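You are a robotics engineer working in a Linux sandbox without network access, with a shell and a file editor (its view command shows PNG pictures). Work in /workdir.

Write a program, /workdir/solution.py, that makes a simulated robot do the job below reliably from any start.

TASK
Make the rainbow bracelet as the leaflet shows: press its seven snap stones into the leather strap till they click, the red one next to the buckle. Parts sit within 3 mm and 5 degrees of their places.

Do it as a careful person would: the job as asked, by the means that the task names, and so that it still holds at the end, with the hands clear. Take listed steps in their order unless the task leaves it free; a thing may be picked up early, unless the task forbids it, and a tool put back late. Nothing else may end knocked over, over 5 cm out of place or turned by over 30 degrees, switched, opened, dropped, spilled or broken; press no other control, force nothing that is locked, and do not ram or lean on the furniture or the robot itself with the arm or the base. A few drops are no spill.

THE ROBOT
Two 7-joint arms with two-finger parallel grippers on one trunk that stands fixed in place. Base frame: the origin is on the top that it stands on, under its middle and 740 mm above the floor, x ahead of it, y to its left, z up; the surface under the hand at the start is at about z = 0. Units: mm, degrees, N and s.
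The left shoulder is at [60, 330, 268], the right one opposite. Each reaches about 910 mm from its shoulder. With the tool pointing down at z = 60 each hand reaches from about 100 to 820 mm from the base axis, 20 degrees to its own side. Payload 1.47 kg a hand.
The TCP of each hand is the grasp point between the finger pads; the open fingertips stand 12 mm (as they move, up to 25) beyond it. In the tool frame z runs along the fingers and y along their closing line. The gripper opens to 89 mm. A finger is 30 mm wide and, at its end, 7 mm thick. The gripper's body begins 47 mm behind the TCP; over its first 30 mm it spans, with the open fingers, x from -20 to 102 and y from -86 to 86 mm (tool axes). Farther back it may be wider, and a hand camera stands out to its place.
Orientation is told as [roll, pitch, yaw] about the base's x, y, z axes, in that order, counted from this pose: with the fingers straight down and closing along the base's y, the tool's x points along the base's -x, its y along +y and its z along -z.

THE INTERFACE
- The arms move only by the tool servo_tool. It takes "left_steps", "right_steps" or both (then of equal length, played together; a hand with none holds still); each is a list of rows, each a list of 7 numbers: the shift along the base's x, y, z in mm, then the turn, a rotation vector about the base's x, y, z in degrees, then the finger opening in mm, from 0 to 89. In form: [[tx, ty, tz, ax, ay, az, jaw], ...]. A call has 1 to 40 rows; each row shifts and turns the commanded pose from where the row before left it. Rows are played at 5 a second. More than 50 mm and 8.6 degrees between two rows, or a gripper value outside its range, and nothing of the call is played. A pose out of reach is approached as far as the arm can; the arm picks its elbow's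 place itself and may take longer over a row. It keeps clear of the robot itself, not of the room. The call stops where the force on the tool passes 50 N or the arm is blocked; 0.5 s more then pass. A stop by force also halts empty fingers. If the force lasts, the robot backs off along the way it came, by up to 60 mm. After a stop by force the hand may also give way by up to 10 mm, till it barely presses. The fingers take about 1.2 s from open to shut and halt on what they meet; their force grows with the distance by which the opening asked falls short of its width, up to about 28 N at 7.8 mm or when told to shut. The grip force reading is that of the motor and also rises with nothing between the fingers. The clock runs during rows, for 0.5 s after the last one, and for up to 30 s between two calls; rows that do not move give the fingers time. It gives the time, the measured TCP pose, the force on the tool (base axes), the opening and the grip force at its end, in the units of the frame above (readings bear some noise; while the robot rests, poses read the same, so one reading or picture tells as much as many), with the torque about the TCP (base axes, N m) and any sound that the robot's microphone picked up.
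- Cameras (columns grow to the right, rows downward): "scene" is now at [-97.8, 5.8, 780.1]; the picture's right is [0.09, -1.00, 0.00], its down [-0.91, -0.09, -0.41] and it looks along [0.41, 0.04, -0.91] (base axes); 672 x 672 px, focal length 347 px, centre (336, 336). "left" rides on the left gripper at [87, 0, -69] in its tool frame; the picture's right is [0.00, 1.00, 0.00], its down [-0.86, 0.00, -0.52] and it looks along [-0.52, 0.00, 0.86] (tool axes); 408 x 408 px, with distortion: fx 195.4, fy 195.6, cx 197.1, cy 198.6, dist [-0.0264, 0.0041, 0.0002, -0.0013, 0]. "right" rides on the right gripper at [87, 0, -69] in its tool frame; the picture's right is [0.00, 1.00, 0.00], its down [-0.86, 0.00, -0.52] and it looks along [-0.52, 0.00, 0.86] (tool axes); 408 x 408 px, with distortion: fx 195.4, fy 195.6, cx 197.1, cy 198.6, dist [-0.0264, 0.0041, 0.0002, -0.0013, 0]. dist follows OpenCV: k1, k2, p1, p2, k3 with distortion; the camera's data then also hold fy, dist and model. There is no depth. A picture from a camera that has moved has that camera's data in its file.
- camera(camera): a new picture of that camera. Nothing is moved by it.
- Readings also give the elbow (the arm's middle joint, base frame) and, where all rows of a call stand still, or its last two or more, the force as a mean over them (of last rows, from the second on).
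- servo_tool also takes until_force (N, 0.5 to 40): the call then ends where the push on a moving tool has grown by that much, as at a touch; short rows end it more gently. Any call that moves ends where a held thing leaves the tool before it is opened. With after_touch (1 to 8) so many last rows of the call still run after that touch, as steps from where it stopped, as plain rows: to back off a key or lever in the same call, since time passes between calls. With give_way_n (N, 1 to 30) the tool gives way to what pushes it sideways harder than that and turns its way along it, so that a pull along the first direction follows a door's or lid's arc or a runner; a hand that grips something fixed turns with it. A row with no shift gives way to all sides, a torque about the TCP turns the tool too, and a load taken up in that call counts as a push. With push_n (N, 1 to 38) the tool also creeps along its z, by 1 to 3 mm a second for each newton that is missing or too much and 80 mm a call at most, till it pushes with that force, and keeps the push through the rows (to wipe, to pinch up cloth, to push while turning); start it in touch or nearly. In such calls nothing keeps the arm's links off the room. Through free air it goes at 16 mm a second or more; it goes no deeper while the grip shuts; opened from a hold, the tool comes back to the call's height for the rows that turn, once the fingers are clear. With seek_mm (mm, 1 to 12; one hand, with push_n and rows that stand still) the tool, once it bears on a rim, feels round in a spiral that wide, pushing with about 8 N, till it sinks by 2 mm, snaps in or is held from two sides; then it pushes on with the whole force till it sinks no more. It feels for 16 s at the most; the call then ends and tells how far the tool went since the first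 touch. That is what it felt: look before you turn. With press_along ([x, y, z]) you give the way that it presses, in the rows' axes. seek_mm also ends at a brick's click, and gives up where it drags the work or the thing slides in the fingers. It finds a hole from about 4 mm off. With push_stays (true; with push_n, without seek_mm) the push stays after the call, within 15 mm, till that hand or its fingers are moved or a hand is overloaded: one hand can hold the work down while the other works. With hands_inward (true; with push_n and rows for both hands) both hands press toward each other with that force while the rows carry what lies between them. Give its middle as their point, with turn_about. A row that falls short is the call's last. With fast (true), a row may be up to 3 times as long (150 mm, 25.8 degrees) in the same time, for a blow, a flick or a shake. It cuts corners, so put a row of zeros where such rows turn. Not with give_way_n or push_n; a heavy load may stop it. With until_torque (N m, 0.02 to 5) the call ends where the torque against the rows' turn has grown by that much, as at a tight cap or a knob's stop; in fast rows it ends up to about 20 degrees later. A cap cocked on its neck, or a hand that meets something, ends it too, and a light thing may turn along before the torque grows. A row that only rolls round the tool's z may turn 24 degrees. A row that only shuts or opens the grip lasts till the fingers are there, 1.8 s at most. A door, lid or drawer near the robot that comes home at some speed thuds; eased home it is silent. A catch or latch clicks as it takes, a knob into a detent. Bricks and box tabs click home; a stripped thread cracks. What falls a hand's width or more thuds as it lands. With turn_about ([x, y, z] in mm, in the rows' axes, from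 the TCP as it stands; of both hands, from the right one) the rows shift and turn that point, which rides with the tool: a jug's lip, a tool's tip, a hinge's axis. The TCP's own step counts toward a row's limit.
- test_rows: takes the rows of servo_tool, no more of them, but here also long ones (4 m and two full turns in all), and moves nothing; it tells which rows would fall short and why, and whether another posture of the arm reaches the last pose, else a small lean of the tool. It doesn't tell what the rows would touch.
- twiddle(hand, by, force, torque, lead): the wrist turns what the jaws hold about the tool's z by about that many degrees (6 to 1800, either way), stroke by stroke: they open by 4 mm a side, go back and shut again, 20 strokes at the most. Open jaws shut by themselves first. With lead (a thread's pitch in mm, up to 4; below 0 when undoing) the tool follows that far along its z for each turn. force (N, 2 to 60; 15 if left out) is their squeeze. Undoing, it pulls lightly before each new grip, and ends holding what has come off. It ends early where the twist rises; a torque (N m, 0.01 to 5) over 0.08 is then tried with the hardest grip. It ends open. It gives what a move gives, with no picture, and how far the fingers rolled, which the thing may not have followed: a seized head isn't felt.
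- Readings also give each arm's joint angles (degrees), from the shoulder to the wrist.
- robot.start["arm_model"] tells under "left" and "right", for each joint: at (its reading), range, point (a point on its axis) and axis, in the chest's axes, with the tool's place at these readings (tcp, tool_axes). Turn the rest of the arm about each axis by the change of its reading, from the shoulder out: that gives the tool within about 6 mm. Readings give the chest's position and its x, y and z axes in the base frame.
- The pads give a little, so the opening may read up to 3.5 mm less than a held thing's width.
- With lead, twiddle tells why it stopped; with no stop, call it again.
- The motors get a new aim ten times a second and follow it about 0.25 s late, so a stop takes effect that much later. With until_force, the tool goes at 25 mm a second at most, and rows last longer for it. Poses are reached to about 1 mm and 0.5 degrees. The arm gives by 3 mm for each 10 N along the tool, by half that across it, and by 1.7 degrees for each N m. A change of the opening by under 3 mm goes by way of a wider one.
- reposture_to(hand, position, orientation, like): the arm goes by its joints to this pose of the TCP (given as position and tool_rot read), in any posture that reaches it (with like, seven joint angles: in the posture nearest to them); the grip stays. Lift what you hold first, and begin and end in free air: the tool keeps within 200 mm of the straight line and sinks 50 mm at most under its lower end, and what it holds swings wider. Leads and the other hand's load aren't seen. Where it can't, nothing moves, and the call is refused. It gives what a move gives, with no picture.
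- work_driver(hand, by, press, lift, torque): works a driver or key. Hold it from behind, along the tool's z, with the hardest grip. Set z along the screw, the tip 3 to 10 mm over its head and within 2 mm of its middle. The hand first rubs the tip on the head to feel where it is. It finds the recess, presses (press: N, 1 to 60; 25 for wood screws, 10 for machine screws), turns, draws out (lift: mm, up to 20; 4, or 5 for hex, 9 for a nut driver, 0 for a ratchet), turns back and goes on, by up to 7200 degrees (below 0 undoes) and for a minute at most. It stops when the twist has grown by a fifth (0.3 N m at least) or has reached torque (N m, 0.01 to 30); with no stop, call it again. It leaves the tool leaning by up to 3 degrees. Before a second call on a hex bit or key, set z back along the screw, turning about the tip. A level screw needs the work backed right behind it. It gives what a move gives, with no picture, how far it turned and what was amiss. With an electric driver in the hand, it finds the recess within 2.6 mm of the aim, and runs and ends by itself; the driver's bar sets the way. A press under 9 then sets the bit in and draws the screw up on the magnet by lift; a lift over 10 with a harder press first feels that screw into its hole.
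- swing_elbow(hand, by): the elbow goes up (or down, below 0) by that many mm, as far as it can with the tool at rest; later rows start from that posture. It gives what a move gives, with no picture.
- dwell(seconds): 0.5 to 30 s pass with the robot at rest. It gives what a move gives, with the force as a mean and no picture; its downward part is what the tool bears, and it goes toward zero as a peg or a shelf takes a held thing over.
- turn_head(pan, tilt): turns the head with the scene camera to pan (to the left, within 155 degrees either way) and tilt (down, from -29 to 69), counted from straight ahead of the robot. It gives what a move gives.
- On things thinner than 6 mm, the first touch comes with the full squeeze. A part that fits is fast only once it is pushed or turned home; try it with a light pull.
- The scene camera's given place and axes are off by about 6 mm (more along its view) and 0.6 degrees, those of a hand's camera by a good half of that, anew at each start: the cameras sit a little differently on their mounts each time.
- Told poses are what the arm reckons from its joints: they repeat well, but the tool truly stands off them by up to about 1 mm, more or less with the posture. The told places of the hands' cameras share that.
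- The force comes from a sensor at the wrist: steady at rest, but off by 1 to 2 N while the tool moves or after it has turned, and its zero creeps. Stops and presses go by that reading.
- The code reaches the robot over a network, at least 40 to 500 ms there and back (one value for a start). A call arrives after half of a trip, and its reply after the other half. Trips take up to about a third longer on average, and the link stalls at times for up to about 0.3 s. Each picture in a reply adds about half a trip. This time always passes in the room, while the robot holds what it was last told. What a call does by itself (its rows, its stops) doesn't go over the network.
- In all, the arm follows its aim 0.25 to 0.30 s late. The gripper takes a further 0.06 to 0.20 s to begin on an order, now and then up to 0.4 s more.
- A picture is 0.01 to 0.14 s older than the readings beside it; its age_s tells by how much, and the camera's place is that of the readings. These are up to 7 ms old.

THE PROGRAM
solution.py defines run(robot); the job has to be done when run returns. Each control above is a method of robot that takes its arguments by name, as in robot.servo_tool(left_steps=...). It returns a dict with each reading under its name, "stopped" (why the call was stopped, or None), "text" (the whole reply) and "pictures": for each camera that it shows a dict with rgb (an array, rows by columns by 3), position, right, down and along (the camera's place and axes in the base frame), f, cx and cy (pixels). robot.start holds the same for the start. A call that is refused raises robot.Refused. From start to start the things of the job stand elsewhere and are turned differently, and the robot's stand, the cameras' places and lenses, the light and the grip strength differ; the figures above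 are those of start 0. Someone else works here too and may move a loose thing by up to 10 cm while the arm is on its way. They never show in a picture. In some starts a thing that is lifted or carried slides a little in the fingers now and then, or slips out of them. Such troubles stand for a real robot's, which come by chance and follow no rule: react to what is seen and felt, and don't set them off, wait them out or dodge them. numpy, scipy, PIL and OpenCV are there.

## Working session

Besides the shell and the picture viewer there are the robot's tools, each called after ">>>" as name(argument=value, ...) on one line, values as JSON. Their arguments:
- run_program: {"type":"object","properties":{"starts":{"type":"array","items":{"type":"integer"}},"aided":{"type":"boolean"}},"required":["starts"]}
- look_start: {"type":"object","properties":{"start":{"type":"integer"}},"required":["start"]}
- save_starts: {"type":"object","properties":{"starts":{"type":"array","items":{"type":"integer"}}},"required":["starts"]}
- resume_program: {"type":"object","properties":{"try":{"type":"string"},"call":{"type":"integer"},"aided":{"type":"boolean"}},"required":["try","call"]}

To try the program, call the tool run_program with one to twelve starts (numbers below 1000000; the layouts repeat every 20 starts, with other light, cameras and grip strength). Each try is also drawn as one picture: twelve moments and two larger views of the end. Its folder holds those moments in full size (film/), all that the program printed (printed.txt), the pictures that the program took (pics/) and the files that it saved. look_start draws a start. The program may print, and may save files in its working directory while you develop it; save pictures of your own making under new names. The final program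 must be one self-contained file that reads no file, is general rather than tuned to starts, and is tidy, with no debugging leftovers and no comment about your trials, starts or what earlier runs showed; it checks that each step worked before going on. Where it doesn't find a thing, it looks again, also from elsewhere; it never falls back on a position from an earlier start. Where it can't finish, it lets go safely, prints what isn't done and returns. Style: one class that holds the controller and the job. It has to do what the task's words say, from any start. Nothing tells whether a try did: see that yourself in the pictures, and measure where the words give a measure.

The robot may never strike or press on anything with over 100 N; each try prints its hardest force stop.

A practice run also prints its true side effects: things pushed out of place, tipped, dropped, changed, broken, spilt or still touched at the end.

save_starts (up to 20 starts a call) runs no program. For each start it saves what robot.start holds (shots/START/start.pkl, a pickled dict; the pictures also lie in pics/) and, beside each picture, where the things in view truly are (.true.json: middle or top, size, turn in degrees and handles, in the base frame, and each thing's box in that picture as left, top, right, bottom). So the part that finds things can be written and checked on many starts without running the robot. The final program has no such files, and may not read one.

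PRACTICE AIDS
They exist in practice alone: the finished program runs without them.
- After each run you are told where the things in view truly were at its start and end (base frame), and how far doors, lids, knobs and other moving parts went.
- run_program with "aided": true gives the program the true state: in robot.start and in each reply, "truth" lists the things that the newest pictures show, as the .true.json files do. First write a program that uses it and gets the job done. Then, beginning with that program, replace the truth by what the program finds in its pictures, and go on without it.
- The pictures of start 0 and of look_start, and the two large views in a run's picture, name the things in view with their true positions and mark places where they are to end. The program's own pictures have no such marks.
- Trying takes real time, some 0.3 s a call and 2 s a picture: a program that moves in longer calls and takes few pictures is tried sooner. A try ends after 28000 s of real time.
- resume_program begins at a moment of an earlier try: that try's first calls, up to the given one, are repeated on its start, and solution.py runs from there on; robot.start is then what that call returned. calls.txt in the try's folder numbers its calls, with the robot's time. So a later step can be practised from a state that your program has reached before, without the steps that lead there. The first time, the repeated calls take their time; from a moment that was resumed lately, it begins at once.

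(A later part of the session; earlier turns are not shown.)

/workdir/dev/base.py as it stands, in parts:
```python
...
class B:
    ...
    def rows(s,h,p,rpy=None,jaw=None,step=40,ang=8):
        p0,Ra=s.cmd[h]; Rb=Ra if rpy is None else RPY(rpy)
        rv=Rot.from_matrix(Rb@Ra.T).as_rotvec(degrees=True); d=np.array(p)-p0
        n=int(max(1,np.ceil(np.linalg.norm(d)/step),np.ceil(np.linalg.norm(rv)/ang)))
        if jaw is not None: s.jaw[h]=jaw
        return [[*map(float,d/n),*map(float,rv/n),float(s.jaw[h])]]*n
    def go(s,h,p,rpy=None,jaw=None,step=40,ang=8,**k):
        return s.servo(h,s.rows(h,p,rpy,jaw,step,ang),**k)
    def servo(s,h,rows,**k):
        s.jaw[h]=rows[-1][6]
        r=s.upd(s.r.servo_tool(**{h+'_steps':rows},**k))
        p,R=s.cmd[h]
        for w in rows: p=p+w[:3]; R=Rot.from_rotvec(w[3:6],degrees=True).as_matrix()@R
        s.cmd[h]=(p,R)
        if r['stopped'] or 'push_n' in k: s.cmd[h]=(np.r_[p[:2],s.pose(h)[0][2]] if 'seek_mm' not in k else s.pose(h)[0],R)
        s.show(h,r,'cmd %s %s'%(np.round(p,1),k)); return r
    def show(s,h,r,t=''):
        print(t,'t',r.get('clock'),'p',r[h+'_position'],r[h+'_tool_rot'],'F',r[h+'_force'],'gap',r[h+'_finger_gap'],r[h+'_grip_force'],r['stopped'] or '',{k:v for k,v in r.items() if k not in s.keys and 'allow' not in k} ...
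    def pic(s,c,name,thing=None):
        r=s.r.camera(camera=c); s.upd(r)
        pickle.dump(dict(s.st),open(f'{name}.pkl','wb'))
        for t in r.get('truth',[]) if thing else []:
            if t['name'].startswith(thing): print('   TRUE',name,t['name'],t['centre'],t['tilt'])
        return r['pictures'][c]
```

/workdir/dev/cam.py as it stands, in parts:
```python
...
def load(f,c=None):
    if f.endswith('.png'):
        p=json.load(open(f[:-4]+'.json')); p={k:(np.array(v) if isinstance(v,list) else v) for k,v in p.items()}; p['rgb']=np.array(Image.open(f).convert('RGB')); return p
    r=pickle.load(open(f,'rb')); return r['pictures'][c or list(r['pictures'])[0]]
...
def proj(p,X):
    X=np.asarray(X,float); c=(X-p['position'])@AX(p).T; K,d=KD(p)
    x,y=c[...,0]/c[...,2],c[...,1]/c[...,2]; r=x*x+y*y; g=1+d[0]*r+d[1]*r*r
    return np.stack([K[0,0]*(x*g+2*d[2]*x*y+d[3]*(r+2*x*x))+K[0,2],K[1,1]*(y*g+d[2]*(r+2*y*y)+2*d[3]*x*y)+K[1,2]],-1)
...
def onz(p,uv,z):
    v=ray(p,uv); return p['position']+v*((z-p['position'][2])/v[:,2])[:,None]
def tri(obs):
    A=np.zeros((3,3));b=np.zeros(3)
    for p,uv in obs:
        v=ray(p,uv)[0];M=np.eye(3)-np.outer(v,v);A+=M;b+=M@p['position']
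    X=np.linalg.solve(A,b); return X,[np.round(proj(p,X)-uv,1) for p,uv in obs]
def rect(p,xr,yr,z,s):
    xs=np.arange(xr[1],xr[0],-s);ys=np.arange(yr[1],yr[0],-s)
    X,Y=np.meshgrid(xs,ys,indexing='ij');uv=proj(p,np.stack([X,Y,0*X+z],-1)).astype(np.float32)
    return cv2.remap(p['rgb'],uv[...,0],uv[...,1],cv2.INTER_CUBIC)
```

View /workdir/pics/b.png

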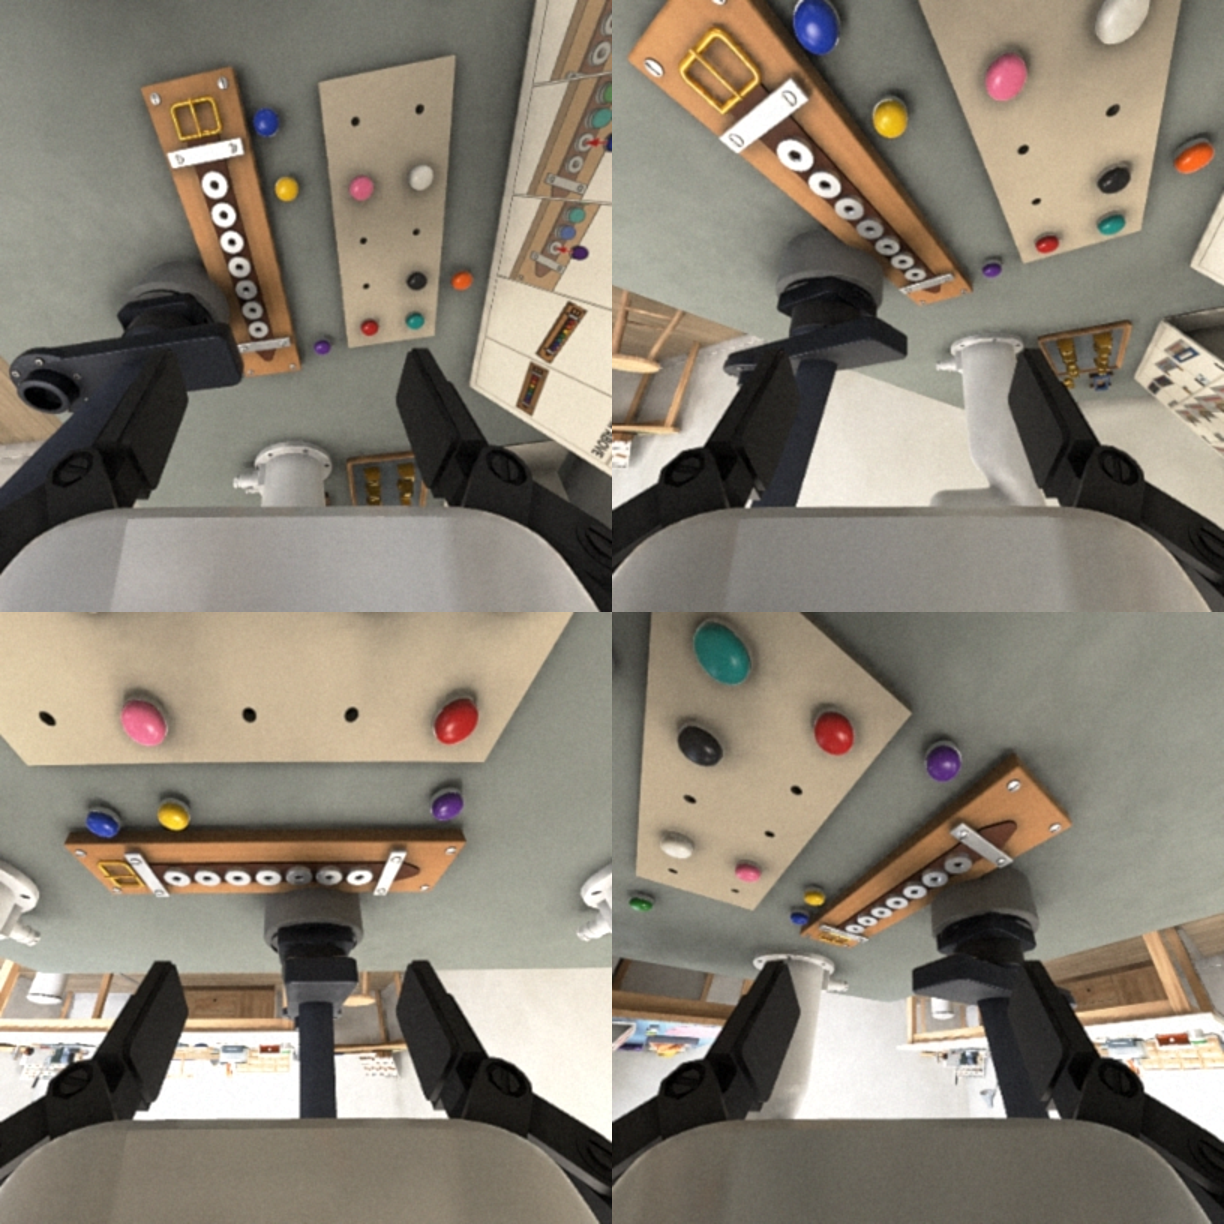

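```bash
cd /workdir; sed -i "s/r\['stopped'\] or '',{k:v for k,v in r.items() if k not in s.keys and 'allow' not in k} or ''/(r['stopped'] or '')[:90],{k:v for k,v in r.items() if k not in s.keys and 'allow' not in k and 'stopped' not in k and 'mean' not in k} or ''/" dev/base.py; cat dev/base.py > solution.py; cat >> solution.py <<'EOF'
import re
def run(robot):
    b=B(robot); L='left'; R='right'
    b.go(R,[300,-330,330],[0,0,-20])
    b.go(L,[250,150,330],[0,0,90])
    def tst(h,pts,jaw):
        p=b.cmd[h][0]; rows=[]
        for q in pts:
            rows.append([*map(float,np.array(q[:3])-p),*(q[3:] or [0,0,0]),jaw]); p=np.array(q[:3])
        t=robot.test_rows(**{h+'_steps':rows})['text']
        m=re.findall(r'short by ([\d.]+)',t)
        return 'ok' if not m else m[-1]+('B' if 'body' in t else 'J' if 'at its end' in t else '?'+t[40:110])+('+' if 'another posture of the arm reaches' in t else '')
    for yaw in (90,105,120,135,150):
        b.go(L,[180,0,130],[0,0,yaw],jaw=25)
        for y in (30,7,-18,-43):
            print('TEST',yaw,y,[tst(L,[(x,y,130),(x,y,45)],25) for x in (78,81,84,87)])
    def pick(n,p,yaw,z=0,off=0):
        p=np.array(p)+off*np.array([-np.cos(np.radians(yaw)),-np.sin(np.radians(yaw))])
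        b.go(L,[*p,80],[0,0,yaw],jaw=30); b.pic(L,n+'0',n)
        b.go(L,[*p,30+z],step=15)
        b.servo(L,[[0,0,0,0,0,0,0]]); b.pic(L,n+'2',n)
        b.go(L,[*p,80],step=15)
    def over(n,p,yaw,off=0):
        p=np.array(p)+off*np.array([-np.cos(np.radians(yaw)),-np.sin(np.radians(yaw))])
        b.go(L,[130,p[1],80],[0,0,yaw]);b.go(L,[*p,80]); b.go(L,[*p,56],step=10); b.pic(L,n+'3',n)
    def leave(n):
        b.servo(L,[[0,0,0,0,0,0,25]]); b.servo(L,[[0,0,10,0,0,0,25]]*3); b.pic(L,n+'6',n)
    n='teal'; pick(n,[245,-60],90,4); over(n,[75,40],90)
    for i in range(26):
        r=b.servo(L,[[0,0,-.5 if i else -4,0,0,0,0]])
        if 'snap' in r['text']: break
    for i in range(26):
        r=b.servo(L,[[0,0,.5,0,0,0,0]])
        if 'pop' in r['text']: break
    b.servo(L,[[0,0,-1,0,0,0,0]]*20,until_force=12)
    leave(n); b.go(L,[140,40,85])
    n='red'; pick(n,[195,-60],90,4,11); over(n,[75,15],135,11)
    b.servo(L,[[0,0,-1,0,0,0,0]]*16,until_force=12)
    leave(n); b.go(L,[140,40,85])
    b.go(L,[150,100,85],[0,0,90],jaw=22);b.go(L,[75,90,60]); b.servo(L,[[0,0,-1,0,0,0,22]]*26,until_force=3)
    b.go(L,[75,90,60]);b.go(L,[75,90,60],jaw=32); b.servo(L,[[0,0,-1,0,0,0,32]]*26,until_force=3);b.go(L,[75,90,90])
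    b.go(L,[250,250,150],[0,0,90])
    for p in [(181,351),(187,374),(236,375),(150,250)]:
        for dy in (-90,0,90):
            print('TEST near',p,90+dy,[tst(L,[(250,250,150,0,0,dy),(270,300,120,0,l,0),(*p,90),(*p,30)],30) for l in (0,10,20,30)])
    b.go(L,[250,450,330],[0,0,90])
    for p in [(181,351),(187,374),(236,375),(150,250)]:
        print('TEST far',p,[tst(R,[(250,0,200,0,0,dy),(*p,90),(*p,30)],30) for dy in (20,-70,-160,-250)])
EOF
```

```text
(no output)
```

>>> run_program(starts=[3], aided=true)

```text
start 3: the program ran to its end; ended at 112 s after 211 calls; force stops 0; side effects: none; picture: runs/007_start3/film.png
truly, at the start (base frame, mm): red snap stone middle [195.0, -60.0, 12.0], turned -90.0 degrees; orange snap stone middle [293.0, -20.0, 8.0], turned 157.0 degrees; yellow snap stone middle [132.0, 99.0, 8.0], turned -141.0 degrees; green snap stone middle [264.0, 226.0, 8.0], turned 8.0 degrees; teal snap stone middle [245.0, -60.0, 12.0], turned -90.0 degrees; blue snap stone middle [126.0, 151.0, 8.0], turned -39.0 degrees; purple snap stone middle [140.0, -82.0, 8.0], turned 11.0 degrees; leaflet middle [421.0, 21.0, 133.0], turned -90.0 degrees; white snap stone middle [245.0, 90.0, 12.0], turned -90.0 degrees; black snap stone middle [245.0, -10.0, 12.0], turned -90.0 degrees; letter l punch middle [243.0, -368.0, 16.0], turned 90.0 degrees; pink snap stone middle [195.0, 90.0, 12.0], turned -90.0 degrees; snap display pad middle [220.0, 40.0, 4.0], turned -90.0 degrees; star punch middle [243.0, -419.0, 16.0], turned -96.0 degrees; letter k punch middle [187.0, -368.0, 16.0], turned -90.0 degrees; leaflet middle [419.0, -560.0, 133.0], turned -90.0 degrees
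truly, at the end (base frame, mm): red snap stone middle [75.0, 15.0, 26.0], turned -45.0 degrees; orange snap stone middle [293.0, -20.0, 8.0], turned 157.0 degrees; yellow snap stone middle [132.0, 99.0, 8.0], turned -141.0 degrees; green snap stone middle [264.0, 226.0, 8.0], turned 8.0 degrees; teal snap stone middle [75.0, 40.0, 26.0], turned -90.0 degrees; blue snap stone middle [126.0, 151.0, 8.0], turned -39.0 degrees; purple snap stone middle [140.0, -82.0, 8.0], turned 11.0 degrees; letter l punch middle [243.0, -368.0, 16.0], turned 90.0 degrees; star punch middle [243.0, -419.0, 16.0], turned -96.0 degrees; letter k punch middle [187.0, -368.0, 16.0], turned -90.0 degrees; letter v punch middle [187.0, -419.0, 16.0], turned 90.0 degrees; letter t punch middle [243.0, -470.0, 16.0], turned 0.0 degrees; leaflet middle [419.0, -560.0, 133.0], turned -90.0 degrees; heart punch middle [187.0, -470.0, 16.0], turned -86.0 degrees; type tray middle [215.0, -470.0, 6.0], turned -90.0 degrees; letter y punch middle [243.0, -521.0, 16.0], turned 93.0 degrees
 90.7, 60.1] [-0.1, 0.0, 90.0] F [0.3, -0.2, -0.2] gap 21.6 0.1  
cmd [75. 90. 34.] {'until_force': 3} t 88.0 p [75.1, 89.8, 42.3] [0.1, 0.0, 90.0] F [0.2, 0.0, 0.5] gap 21.6 0.0 stopped in row 20 (left hand): the force on the tool changed by as much as was asked; the  
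cmd [75. 90. 60.] {} t 88.9 p [75.0, 90.7, 60.1] [0.0, 0.1, 90.0] F [0.1, 0.0, -0.4] gap 21.6 0.2  
cmd [75. 90. 60.] {} t 90.2 p [75.0, 90.7, 59.9] [0.0, 0.1, 90.0] F [0.0, 0.3, -0.2] gap 31.6 0.0  
cmd [75. 90. 34.] {'until_force': 3} t 95.5 p [75.4, 89.9, 39.0] [0.0, 0.1, 90.0] F [-0.1, 0.0, 0.4] gap 31.6 0.0 stopped in row 23 (left hand): the force on the tool changed by as much as was asked; the  
cmd [75. 90. 90.] {} t 96.6 p [75.0, 90.6, 90.4] [0.0, 0.3, 90.0] F [-0.5, -0.4, 0.2] gap 31.6 0.0  
cmd [250. 250. 150.] {} t 98.9 p [249.5, 251.0, 149.9] [0.1, 0.1, 90.0] F [-0.1, -0.2, 0.1] gap 31.6 0.1  
TEST near (181, 351) 0 ['68.0B', '47.0B', '22.0B', '34.0B']
TEST near (181, 351) 90 ['25.0J', '12.0B', '8.0B', 'ok']
TEST near (181, 351) 180 ['25.0J', '10.0J+', 'ok', 'ok']
TEST near (187, 374) 0 ['71.0B', '47.0B', '44.0B', 'ok']
TEST near (187, 374) 90 ['16.0J', '9.0B', 'ok', 'ok']
TEST near (187, 374) 180 ['17.0J+', 'ok', 'ok', 'ok']
TEST near (236, 375) 0 ['ok', 'ok', 'ok', 'ok']
TEST near (236, 375) 90 ['ok', 'ok', 'ok', 'ok']
TEST near (236, 375) 180 ['ok', 'ok', 'ok', 'ok']
TEST near (150, 250) 0 ['89.0B', '60.0B', 'ok', 'ok']
TEST near (150, 250) 90 ['35.0J', '38.0J+', 'ok', 'ok']
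TEST near (150, 250) 180 ['38.0J', '39.0J+', 'ok', 'ok']
cmd [250. 450. 330.] {} t 109.1 p [249.9, 450.5, 329.9] [0.0, 0.3, 90.0] F [0.1, -0.1, 0.6] gap 31.6 0.0  
TEST far (181, 351) ['95.0?ow 2: the arm would meet the other arm; short by 95.0 mm and 0.0 degre', '78.0B', '28.0?ow 2: the arm would meet the other arm; short by 28.0 mm and 0.0 degre', '78.0B']
TEST far (187, 374) ['116.0?ow 2: the arm would meet the other arm; short by 116.0 mm and 0.0 degr', '94.0?ow 2: the arm would meet the other arm; short by 94.0 mm and 0.0 degre', 'ok', '94.0B']
TEST far (236, 375) ['70.0?ow 2: the arm would meet the other arm; short by 70.0 mm and 0.0 degre+', '6.0?2: the arm is stretched; short by 6.0 mm and 0.0 degrees; another post+', '5.0?ow 2: the arm is stretched; short by 5.0 mm and 0.0 degrees; another p+', '5.0?2: the arm is stretched; short by 5.0 mm and 0.0 degrees; another post+']
TEST far (150, 250) ['6.0B', '12.0?ow 2: the arm would meet the other arm; short by 12.0 mm and 0.0 degre', '6.0B', '29.0B']
```

```bash
cd /workdir/runs/007_start3; cat printed.txt | sed -E 's/ t [0-9.]+ / /; s/\{\} //; s/stopped in row//; s/\(left hand\)//; s/the force on the tool changed by as much as was asked/F/' | cut -c1-210 | head -n -26 | sed -E 's/\] \[[-0-9., ]+\] F/] F/'
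```

```text
cmd [ 300. -330.  330.] p [299.3, -329.9, 329.8] F [0.1, 0.0, 0.2] gap 88.8 0.2  
cmd [250. 150. 330.] p [249.8, 150.7, 329.3] F [-0.2, 0.8, 1.3] gap 88.8 0.0  
cmd [180.  -0. 130.] p [179.7, 0.5, 129.8] F [-0.3, 1.2, 1.1] gap 25.2 0.0  
TEST 90 30 ['11.0B', '9.0B', '7.0B', 'ok']
TEST 90 7 ['31.0B', '20.0B', '17.0B', '12.0B']
TEST 90 -18 ['21.0B', '20.0B', '17.0B', '11.0B']
TEST 90 -43 ['ok', 'ok', 'ok', 'ok']
cmd [180.   0. 130.] p [179.7, 0.5, 129.6] F [0.0, 1.4, 1.4] gap 25.2 0.1  
TEST 105 30 ['21.0B', '19.0B', '17.0B', '9.0B']
TEST 105 7 ['28.0B', '20.0B', '17.0B', '12.0B']
TEST 105 -18 ['19.0B', 'ok', 'ok', 'ok']
TEST 105 -43 ['ok', 'ok', 'ok', 'ok']
cmd [180.   0. 130.] p [179.8, 0.6, 129.1] F [-0.5, 1.2, 1.6] gap 25.2 0.0  
TEST 120 30 ['19.0B', '12.0B', '11.0B', '9.0B']
TEST 120 7 ['21.0B', '12.0B', '7.0B', 'ok']
TEST 120 -18 ['ok', 'ok', 'ok', 'ok']
TEST 120 -43 ['ok', 'ok', 'ok', 'ok']
cmd [180.   0. 130.] p [180.3, 0.7, 129.9] F [-0.6, 1.7, 1.4] gap 25.2 0.0  
TEST 135 30 ['9.0B', 'ok', 'ok', 'ok']
TEST 135 7 ['28.0B', 'ok', 'ok', 'ok']
TEST 135 -18 ['ok', 'ok', 'ok', 'ok']
TEST 135 -43 ['ok', 'ok', 'ok', 'ok']
cmd [180.   0. 130.] p [180.1, 0.7, 129.6] F [-0.1, 1.7, 1.4] gap 25.2 0.0  
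TEST 150 30 ['ok', 'ok', 'ok', 'ok']
TEST 150 7 ['ok', 'ok', 'ok', 'ok']
TEST 150 -18 ['ok', 'ok', 'ok', 'ok']
TEST 150 -43 ['ok', 'ok', 'ok', 'ok']
cmd [245. -60.  80.] p [244.3, -59.4, 80.2] F [-0.2, 1.4, 0.8] gap 30.0 0.0  
   TRUE teal0 teal snap stone [245.0, -60.0, 12.0] 0
cmd [245. -60.  34.] p [244.2, -59.3, 34.1] F [0.0, 1.3, 1.2] gap 30.0 0.1  
cmd [245. -60.  34.] p [244.0, -59.4, 33.8] F [0.1, 1.2, 1.3] gap 20.0 27.8  
   TRUE teal2 teal snap stone [244.0, -60.0, 12.0] 0
cmd [245. -60.  80.] p [245.0, -59.8, 80.2] F [-0.4, 1.3, 1.0] gap 20.0 28.6  
cmd [130.  40.  80.] p [129.8, 40.6, 80.5] F [-0.4, 1.1, 1.3] gap 20.0 27.8  
cmd [75. 40. 80.] p [74.1, 40.7, 80.1] F [-0.3, 1.4, 1.1] gap 20.0 27.6  
cmd [75. 40. 56.] p [74.5, 41.0, 56.0] F [0.0, 1.3, 0.8] gap 20.0 28.4  
   TRUE teal3 teal snap stone [74.0, 40.0, 35.0] 0
cmd [75. 40. 52.] p [74.6, 40.2, 51.8] F [-0.2, 1.2, 1.6] gap 20.0 27.8  
cmd [75.  40.  51.5] p [74.6, 40.3, 51.9] F [-0.3, 1.1, 1.6] gap 20.0 27.6  
cmd [75. 40. 51.] p [74.6, 40.2, 50.9] F [-0.2, 1.1, 1.4] gap 20.0 27.5  
cmd [75.  40.  50.5] p [74.6, 40.2, 51.0] F [-0.1, 1.3, 1.4] gap 20.0 27.5  
cmd [75. 40. 50.] p [74.5, 40.4, 49.8] F [0.0, 1.4, 1.2] gap 20.0 27.9  
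cmd [75.  40.  49.5] p [74.5, 40.5, 49.9] F [0.2, 1.1, 1.2] gap 20.0 27.5  
cmd [75. 40. 49.] p [74.8, 40.3, 49.0] F [0.5, 1.3, 1.4] gap 20.0 28.0  
cmd [75.  40.  48.5] p [74.8, 40.4, 49.0] F [0.1, 1.3, 1.3] gap 20.0 27.6  
cmd [75. 40. 48.] p [74.6, 40.3, 48.3] F [0.1, 1.7, 3.0] gap 20.0 28.0  
cmd [75.  40.  47.5] p [74.6, 40.3, 48.3] F [0.0, 1.4, 3.1] gap 20.0 28.0  
cmd [75. 40. 47.] p [74.6, 40.3, 48.2] F [-0.1, 1.7, 4.6] gap 20.0 27.7  
cmd [75.  40.  46.5] p [74.7, 40.2, 48.2] F [0.1, 1.8, 4.4] gap 20.0 27.9  
cmd [75. 40. 46.] p [75.0, 40.5, 47.3] F [0.4, 2.9, 5.8] gap 20.0 28.3  {'heard': 'snap'}
cmd [75.  40.  46.5] p [75.0, 40.5, 47.3] F [0.5, 2.9, 5.7] gap 20.0 28.0  
cmd [75. 40. 47.] p [75.0, 40.6, 47.3] F [2.8, 0.2, 1.2] gap 20.0 27.6  
cmd [75.  40.  47.5] p [75.0, 40.6, 47.3] F [2.9, 0.3, 1.2] gap 20.0 27.9  
cmd [75. 40. 48.] p [75.0, 40.6, 47.3] F [3.5, -1.2, -2.3] gap 20.0 27.5  
cmd [75.  40.  48.5] p [75.0, 40.6, 47.3] F [3.4, -1.3, -2.4] gap 20.0 27.9  
cmd [75. 40. 49.] p [75.0, 40.6, 47.3] F [3.9, -2.7, -5.8] gap 20.0 28.5  
cmd [75.  40.  49.5] p [75.0, 40.6, 47.3] F [3.7, -2.6, -5.6] gap 20.0 28.5  
cmd [75. 40. 50.] p [74.2, 40.7, 50.3] F [0.9, 0.9, 0.9] gap 20.0 27.6  {'heard': 'pop'}
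cmd [75. 40. 30.] {'until_force': 12} p [74.9, 40.6, 47.2] F [0.9, -0.3, 0.3] gap 20.0 28.1  8 : F; the c {'heard': 'snap'}
cmd [75.  40.  47.2] p [74.1, 40.6, 47.2] F [-0.2, 0.1, 0.2] gap 24.8 0.1  
cmd [75.  40.  77.2] p [74.3, 40.8, 77.5] F [0.1, 0.1, 0.1] gap 24.8 0.0  
   TRUE teal6 teal snap stone [75.0, 40.0, 26.0] 0
cmd [140.  40.  85.] p [139.8, 40.5, 85.5] F [-0.3, -0.2, 0.8] gap 24.8 0.1  
cmd [195. -71.  80.] p [195.0, -71.1, 79.9] F [-0.1, -0.1, 0.3] gap 29.5 0.0  
   TRUE red0 red snap stone [195.0, -60.0, 12.0] 0
cmd [195. -71.  34.] p [194.0, -70.3, 34.2] F [-0.1, 0.1, 0.0] gap 29.5 0.0  
cmd [195. -71.  34.] p [194.0, -70.2, 34.2] F [-0.1, -0.1, 0.4] gap 20.0 28.3  
   TRUE red2 red snap stone [194.0, -60.0, 12.0] 0
cmd [195. -71.  80.] p [194.9, -71.0, 80.5] F [0.3, 0.0, 0.2] gap 20.0 28.0  
cmd [130.    7.2  80. ] p [129.6, 7.9, 80.5] F [0.0, 0.4, 0.5] gap 20.0 28.1  
cmd [82.8  7.2 80. ] p [82.7, 7.5, 80.5] F [-0.6, 0.4, 0.4] gap 20.0 28.0  
cmd [82.8  7.2 56. ] p [82.4, 7.3, 56.2] F [-0.1, 0.1, 0.4] gap 20.0 27.5  
   TRUE red3 red snap stone [75.0, 15.0, 34.0] 1
cmd [82.8  7.2 40. ] {'until_force': 12} p [82.1, 7.8, 47.8] F [0.2, 1.0, 1.2] gap 20.0 28.1  13 : F; the  {'heard': 'snap'}
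cmd [82.8  7.2 47.8] p [82.1, 7.8, 47.8] F [-0.2, 0.1, 0.1] gap 24.8 0.1  
cmd [82.8  7.2 77.8] p [82.8, 7.4, 78.0] F [0.2, 0.0, 0.0] gap 24.8 0.0  
   TRUE red6 red snap stone [75.0, 15.0, 26.0] 0
```

>>> save_starts(starts=[20,21,22,23,24,25,26,27,28,29,30,31,32,33,34,35,36,37,38,39])

```text
shots/20: start.pkl, pics/000_scene.true.json, pics/000_right.true.json, pics/000_left.true.json
shots/21: start.pkl, pics/000_scene.true.json, pics/000_right.true.json, pics/000_left.true.json
shots/22: start.pkl, pics/000_scene.true.json, pics/000_right.true.json, pics/000_left.true.json
shots/23: start.pkl, pics/000_scene.true.json, pics/000_right.true.json, pics/000_left.true.json
shots/24: start.pkl, pics/000_scene.true.json, pics/000_right.true.json, pics/000_left.true.json
shots/25: start.pkl, pics/000_scene.true.json, pics/000_right.true.json, pics/000_left.true.json
shots/26: start.pkl, pics/000_scene.true.json, pics/000_right.true.json, pics/000_left.true.json
shots/27: start.pkl, pics/000_scene.true.json, pics/000_right.true.json, pics/000_left.true.json
shots/28: start.pkl, pics/000_scene.true.json, pics/000_right.true.json, pics/000_left.true.json
shots/29: start.pkl, pics/000_scene.true.json, pics/000_right.true.json, pics/000_left.true.json
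shots/30: start.pkl, pics/000_scene.true.json, pics/000_right.true.json, pics/000_left.true.json
shots/31: start.pkl, pics/000_scene.true.json, pics/000_right.true.json, pics/000_left.true.json
shots/32: start.pkl, pics/000_scene.true.json, pics/000_right.true.json, pics/000_left.true.json
shots/33: start.pkl, pics/000_scene.true.json, pics/000_right.true.json, pics/000_left.true.json
shots/34: start.pkl, pics/000_scene.true.json, pics/000_right.true.json, pics/000_left.true.json
shots/35: start.pkl, pics/000_scene.true.json, pics/000_right.true.json, pics/000_left.true.json
shots/36: start.pkl, pics/000_scene.true.json, pics/000_right.true.json, pics/000_left.true.json
shots/37: start.pkl, pics/000_scene.true.json, pics/000_right.true.json, pics/000_left.true.json
shots/38: start.pkl, pics/000_scene.true.json, pics/000_right.true.json, pics/000_left.true.json
shots/39: start.pkl, pics/000_scene.true.json, pics/000_right.true.json, pics/000_left.true.json
```

>>> save_starts(starts=[40,41,42,43,44,45,46,47,48,49,50,51,52,53,54,55,56,57,58,59])

```text
shots/40: start.pkl, pics/000_scene.true.json, pics/000_right.true.json, pics/000_left.true.json
shots/41: start.pkl, pics/000_scene.true.json, pics/000_right.true.json, pics/000_left.true.json
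shots/42: start.pkl, pics/000_scene.true.json, pics/000_right.true.json, pics/000_left.true.json
shots/43: start.pkl, pics/000_scene.true.json, pics/000_right.true.json, pics/000_left.true.json
shots/44: start.pkl, pics/000_scene.true.json, pics/000_right.true.json, pics/000_left.true.json
shots/45: start.pkl, pics/000_scene.true.json, pics/000_right.true.json, pics/000_left.true.json
shots/46: start.pkl, pics/000_scene.true.json, pics/000_right.true.json, pics/000_left.true.json
shots/47: start.pkl, pics/000_scene.true.json, pics/000_right.true.json, pics/000_left.true.json
shots/48: start.pkl, pics/000_scene.true.json, pics/000_right.true.json, pics/000_left.true.json
shots/49: start.pkl, pics/000_scene.true.json, pics/000_right.true.json, pics/000_left.true.json
shots/50: start.pkl, pics/000_scene.true.json, pics/000_right.true.json, pics/000_left.true.json
shots/51: start.pkl, pics/000_scene.true.json, pics/000_right.true.json, pics/000_left.true.json
shots/52: start.pkl, pics/000_scene.true.json, pics/000_right.true.json, pics/000_left.true.json
shots/53: start.pkl, pics/000_scene.true.json, pics/000_right.true.json, pics/000_left.true.json
shots/54: start.pkl, pics/000_scene.true.json, pics/000_right.true.json, pics/000_left.true.json
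shots/55: start.pkl, pics/000_scene.true.json, pics/000_right.true.json, pics/000_left.true.json
shots/56: start.pkl, pics/000_scene.true.json, pics/000_right.true.json, pics/000_left.true.json
shots/57: start.pkl, pics/000_scene.true.json, pics/000_right.true.json, pics/000_left.true.json
shots/58: start.pkl, pics/000_scene.true.json, pics/000_right.true.json, pics/000_left.true.json
shots/59: start.pkl, pics/000_scene.true.json, pics/000_right.true.json, pics/000_left.true.json
```

```bash
cd /workdir/dev; cat > t.py <<'EOF'
from cam import *
import collections
S=collections.defaultdict(list)
def hs(c):
    a=c[...,0]-(c[...,1]+c[...,2])/2; b=(c[...,1]-c[...,2])*.866
    return np.degrees(np.arctan2(b,a)),(c.max(-1)-c.min(-1))/c.max(-1),c.max(-1)
ims=[]
for s in range(60):
    d=pickle.load(open(f'../shots/{s}/start.pkl','rb')); p=d['pictures']['scene']
    T={}
    for t in json.load(open(f'../shots/{s}/pics/000_scene.true.json'))['things']: T.setdefault(t['name'],t)
    r=rect(p,(-100,350),(-250,250),0,4).reshape(-1,3).astype(float)
    tab=np.median(r,0); S['table'].append([tab[1],tab[0]/tab[1],tab[2]/tab[1]])
    im=p['rgb']/tab*np.array([.96,1,.96])
    def at(X,k=1):
        u,v=np.round(proj(p,X)).astype(int); return np.median(im[v-k:v+k+1,u-k:u+k+1].reshape(-1,3),0)
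    for n,t in T.items():
        if 'stone' in n:
            b=t['box']; u,v=(b[0]+b[2])//2,(b[1]+b[3])//2
            h,sa,va=hs(np.median(im[v-2:v+2,u-2:u+2].reshape(-1,3),0)); S[n].append([(h+60)%360-60,sa,va])
            S['err'].append(onz(p,[(b[0]+b[2])/2,(b[1]+b[3])/2],t['centre'][2])[0]-t['centre'])
    c=np.array(T['snap display pad']['centre']); l=np.array(T['leaflet']['centre'])
    for n,X in (('pad',c),('board',c+[-128,0,10]),('leaf',l+[-84,-120,-100])):
        S[n].append(hs(at(X)))
    if s in(3,12): ims.append(rect(p,(-50,700),(-500,500),0,1.25))
    if len([n for n in T if 'stone' in n])<10: print(s,'missing')
np.set_printoptions(suppress=True,precision=2,linewidth=200)
for n,v in S.items(): print(f'{n:18}',*np.percentile(v,[0,10,50,90,100],axis=0).T)
Image.fromarray(np.hstack(ims)).save('../pics/a.png')
# leaflet corners
a=load('../runs/003_start3/pics/000_left.png'); s2=load('../runs/003_start3/s2.pkl')
print(tri([(a,np.array([600,499])*408/784),(s2,np.array([261,1781-1568])*672/784)]))
print(tri([(a,np.array([514,194])*408/784),(s2,np.array([281,1916-1568])*672/784)]),onz(a,np.array([[514,194],[99,195]])*408/784,0))
EOF
python3 t.py
```

```text
Traceback (most recent call last):
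  File "/workdir/dev/t.py", line 19, in <module>
    b=t['box']; u,v=(b[0]+b[2])//2,(b[1]+b[3])//2
      ~^^^^^^^
KeyError: 'box'
```

View /workdir/pics/a.png

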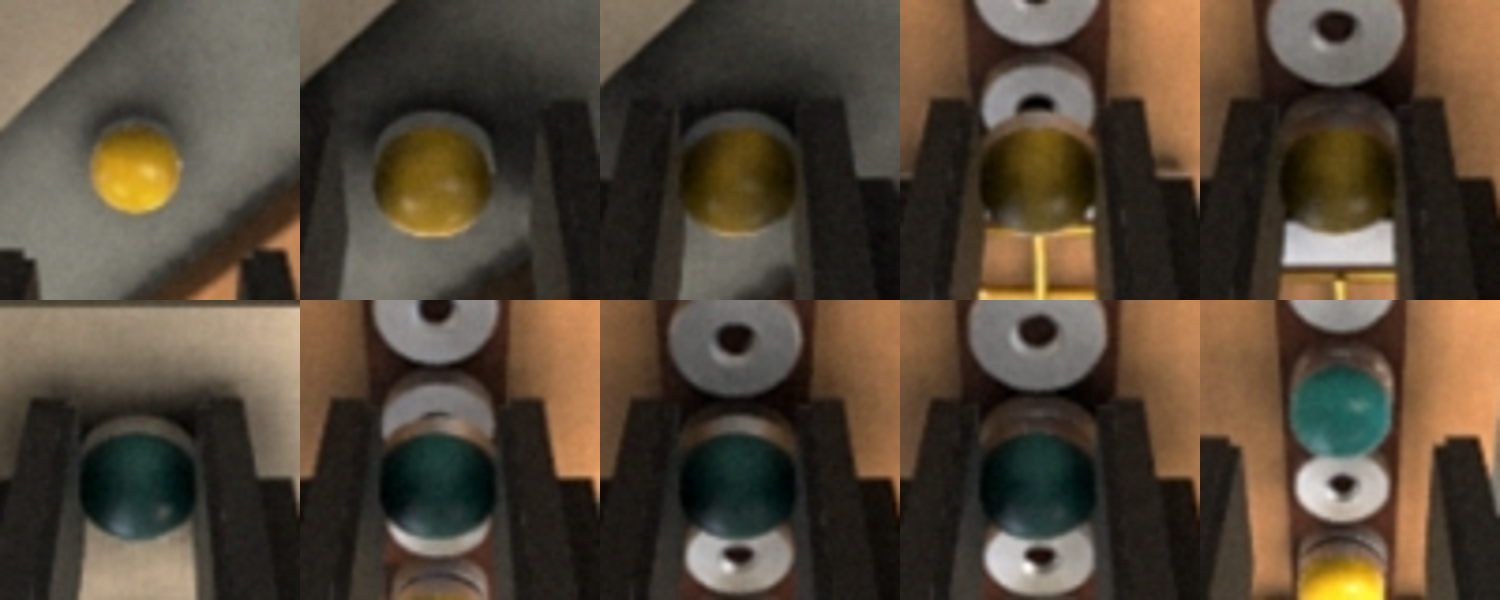

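```bash
cd /workdir/dev; sed -i "s/        if 'stone' in n:/        if 'stone' in n and 'box' not in t: print(s,n,'hidden')\n        elif 'stone' in n:/" t.py; python3 t.py
```

```text
2 orange snap stone hidden
4 orange snap stone hidden
4 green snap stone hidden
4 black snap stone hidden
4 white snap stone hidden
8 orange snap stone hidden
8 green snap stone hidden
15 teal snap stone hidden
15 white snap stone hidden
15 black snap stone hidden
19 blue snap stone hidden
20 orange snap stone hidden
20 blue snap stone hidden
20 white snap stone hidden
26 orange snap stone hiddenTraceback (most recent call last):
  File "/workdir/dev/t.py", line 23, in <module>
    c=np.array(T['snap display pad']['centre']); l=np.array(T['leaflet']['centre'])
               ~^^^^^^^^^^^^^^^^^^^^
KeyError: 'snap display pad'
```

View /workdir/pics/a.png

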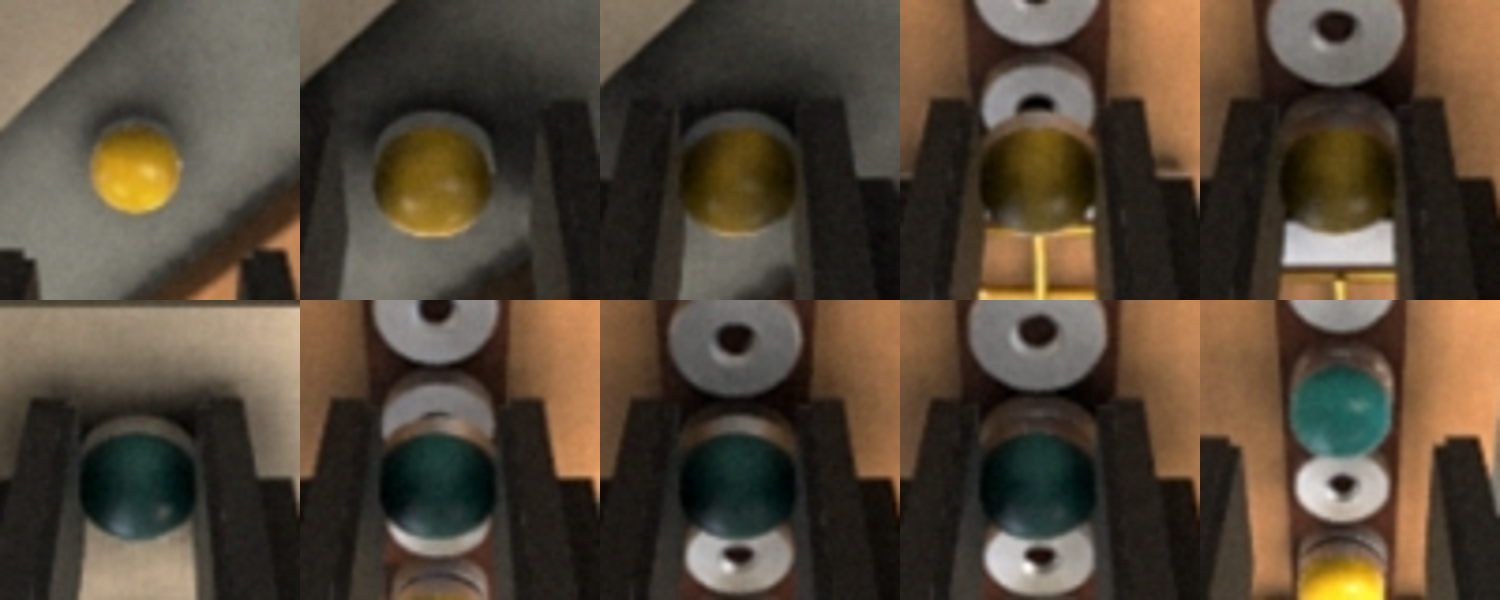

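```bash
cd /workdir/dev; cat >> cam.py <<'EOF'
def truth(s):
    T={}
    for c in ('scene','left','right'):
        for t in json.load(open(f'/workdir/shots/{s}/pics/000_{c}.true.json'))['things']: T.setdefault(t['name'],t if c=='scene' else {k:v for k,v in t.items() if k!='box'})
    return T
EOF
python3 - <<'EOF'
import re
s=open('t.py').read()
s=s.replace("print(s,n,'hidden')","pass").replace("    r=rect(p,(-100","    T=truth(s); T.setdefault('snap display pad',truth(s%20)['snap display pad']);T.setdefault('leaflet',truth(s%20)['leaflet'])\n    r=rect(p,(-100")
open('t.py','w').write(s)
from cam import *
for s in range(20,60):
    a,b=truth(s),truth(s%20)
    d=[(n,a[n]['centre'],b[n]['centre']) for n in a if n in b and a[n]['centre']!=b[n]['centre']]
    if d: print(s,d)
EOF
python3 t.py && echo done
```

```text
21 [('teal snap stone', [366.0, -58.0, 8.0], [366.0, -59.0, 8.0]), ('purple snap stone', [233.0, 71.0, 8.0], [233.0, 70.0, 8.0])]
26 [('red snap stone', [248.0, -96.0, 8.0], [249.0, -96.0, 8.0])]
30 [('blue snap stone', [229.0, 127.0, 8.0], [228.0, 127.0, 8.0]), ('leaflet', [519.0, -560.0, 133.0], [512.0, -69.0, 133.0])]
32 [('red snap stone', [139.0, -204.0, 8.0], [139.0, -203.0, 8.0]), ('orange snap stone', [333.0, -15.0, 8.0], [333.0, -14.0, 8.0]), ('leaflet', [464.0, -30.0, 133.0], [464.0, -29.0, 133.0])]
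38 [('orange snap stone', [377.0, 49.0, 9.0], [376.0, 49.0, 9.0])]
41 [('teal snap stone', [366.0, -58.0, 8.0], [366.0, -59.0, 8.0]), ('purple snap stone', [233.0, 71.0, 8.0], [233.0, 70.0, 8.0])]
46 [('red snap stone', [248.0, -96.0, 8.0], [249.0, -96.0, 8.0])]
50 [('blue snap stone', [229.0, 127.0, 8.0], [228.0, 127.0, 8.0]), ('leaflet', [512.0, -70.0, 133.0], [512.0, -69.0, 133.0])]
51 [('red snap stone', [195.0, -148.0, 8.0], [194.0, -148.0, 8.0]), ('leaflet', [469.0, -660.0, 133.0], [456.0, -180.0, 133.0])]
52 [('red snap stone', [139.0, -204.0, 8.0], [139.0, -203.0, 8.0]), ('orange snap stone', [333.0, -15.0, 8.0], [333.0, -14.0, 8.0]), ('leaflet', [464.0, -30.0, 133.0], [464.0, -29.0, 133.0])]
27 missing
28 missing
32 missing
51 missing
52 missing
59 missing
table              [ 80.   95.7 111.5 123.1 134. ] [0.92 0.96 1.01 1.06 1.09] [0.82 0.86 0.9  0.94 0.97]
red snap stone     [-1.61  0.55  1.28  2.47  3.84] [0.6  0.69 0.74 0.78 0.79] [0.96 1.06 1.15 1.22 1.32]
err                [-16.62  -8.46   0.87   9.67  18.74] [-12.1   -7.41  -0.98   9.24  17.06] [0. 0. 0. 0. 0.]
orange snap stone  [15.44 16.34 17.35 18.62 20.42] [0.67 0.73 0.77 0.81 0.84] [1.31 1.37 1.54 1.63 1.67]
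yellow snap stone  [44.23 45.38 46.67 48.29 50.9 ] [0.63 0.68 0.75 0.81 0.89] [1.6  1.64 1.72 1.82 1.88]
green snap stone   [109.27 117.42 121.4  123.1  125.25] [0.45 0.52 0.58 0.61 0.63] [0.67 0.8  0.9  0.96 1.01]
teal snap stone    [172.89 175.08 177.2  178.41 180.  ] [0.49 0.56 0.64 0.7  0.74] [0.72 0.83 0.9  0.95 1.03]
blue snap stone    [228.47 229.78 230.67 232.1  233.  ] [0.62 0.67 0.72 0.77 0.78] [0.86 1.04 1.13 1.22 1.25]
purple snap stone  [263.94 265.48 267.9  271.15 272.85] [0.37 0.54 0.6  0.65 0.66] [0.74 0.81 0.91 0.98 1.08]
white snap stone   [ 40.82  47.19  64.37  94.09 163.61] [0.02 0.03 0.05 0.06 0.09] [1.65 1.71 1.84 1.91 1.97]
pink snap stone    [-19.45 -18.42 -16.7  -15.26 -12.62] [0.41 0.44 0.46 0.49 0.5 ] [1.55 1.6  1.71 1.8  1.88]
black snap stone   [ -6.14  25.24  43.31  72.24 106.15] [0.02 0.05 0.18 0.32 0.56] [0.22 0.23 0.28 0.33 0.38]
pad                [31.69 38.33 42.4  47.09 48.61] [0.14 0.15 0.17 0.21 0.57] [1.21 1.31 1.37 1.41 1.45]
board              [-165.5    24.41   29.67   43.16  169.34] [0.01 0.04 0.48 0.52 0.65] [0.56 0.94 1.19 1.27 1.61]
leaf               [-150.57   42.48   48.57   62.31   71.97] [0.05 0.06 0.09 0.14 0.17] [1.28 1.52 1.67 1.77 2.48]
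(array([490.51, 240.4 , 247.15]), [array([-0., -0.]), array([ 0., -0.])])
(array([326.59, 242.52,  -0.1 ]), [array([7.2, 0.1]), array([5. , 0.6])]) [[ 326.46  228.34    0.  ]
 [ 325.8  -193.34    0.  ]]
done
```

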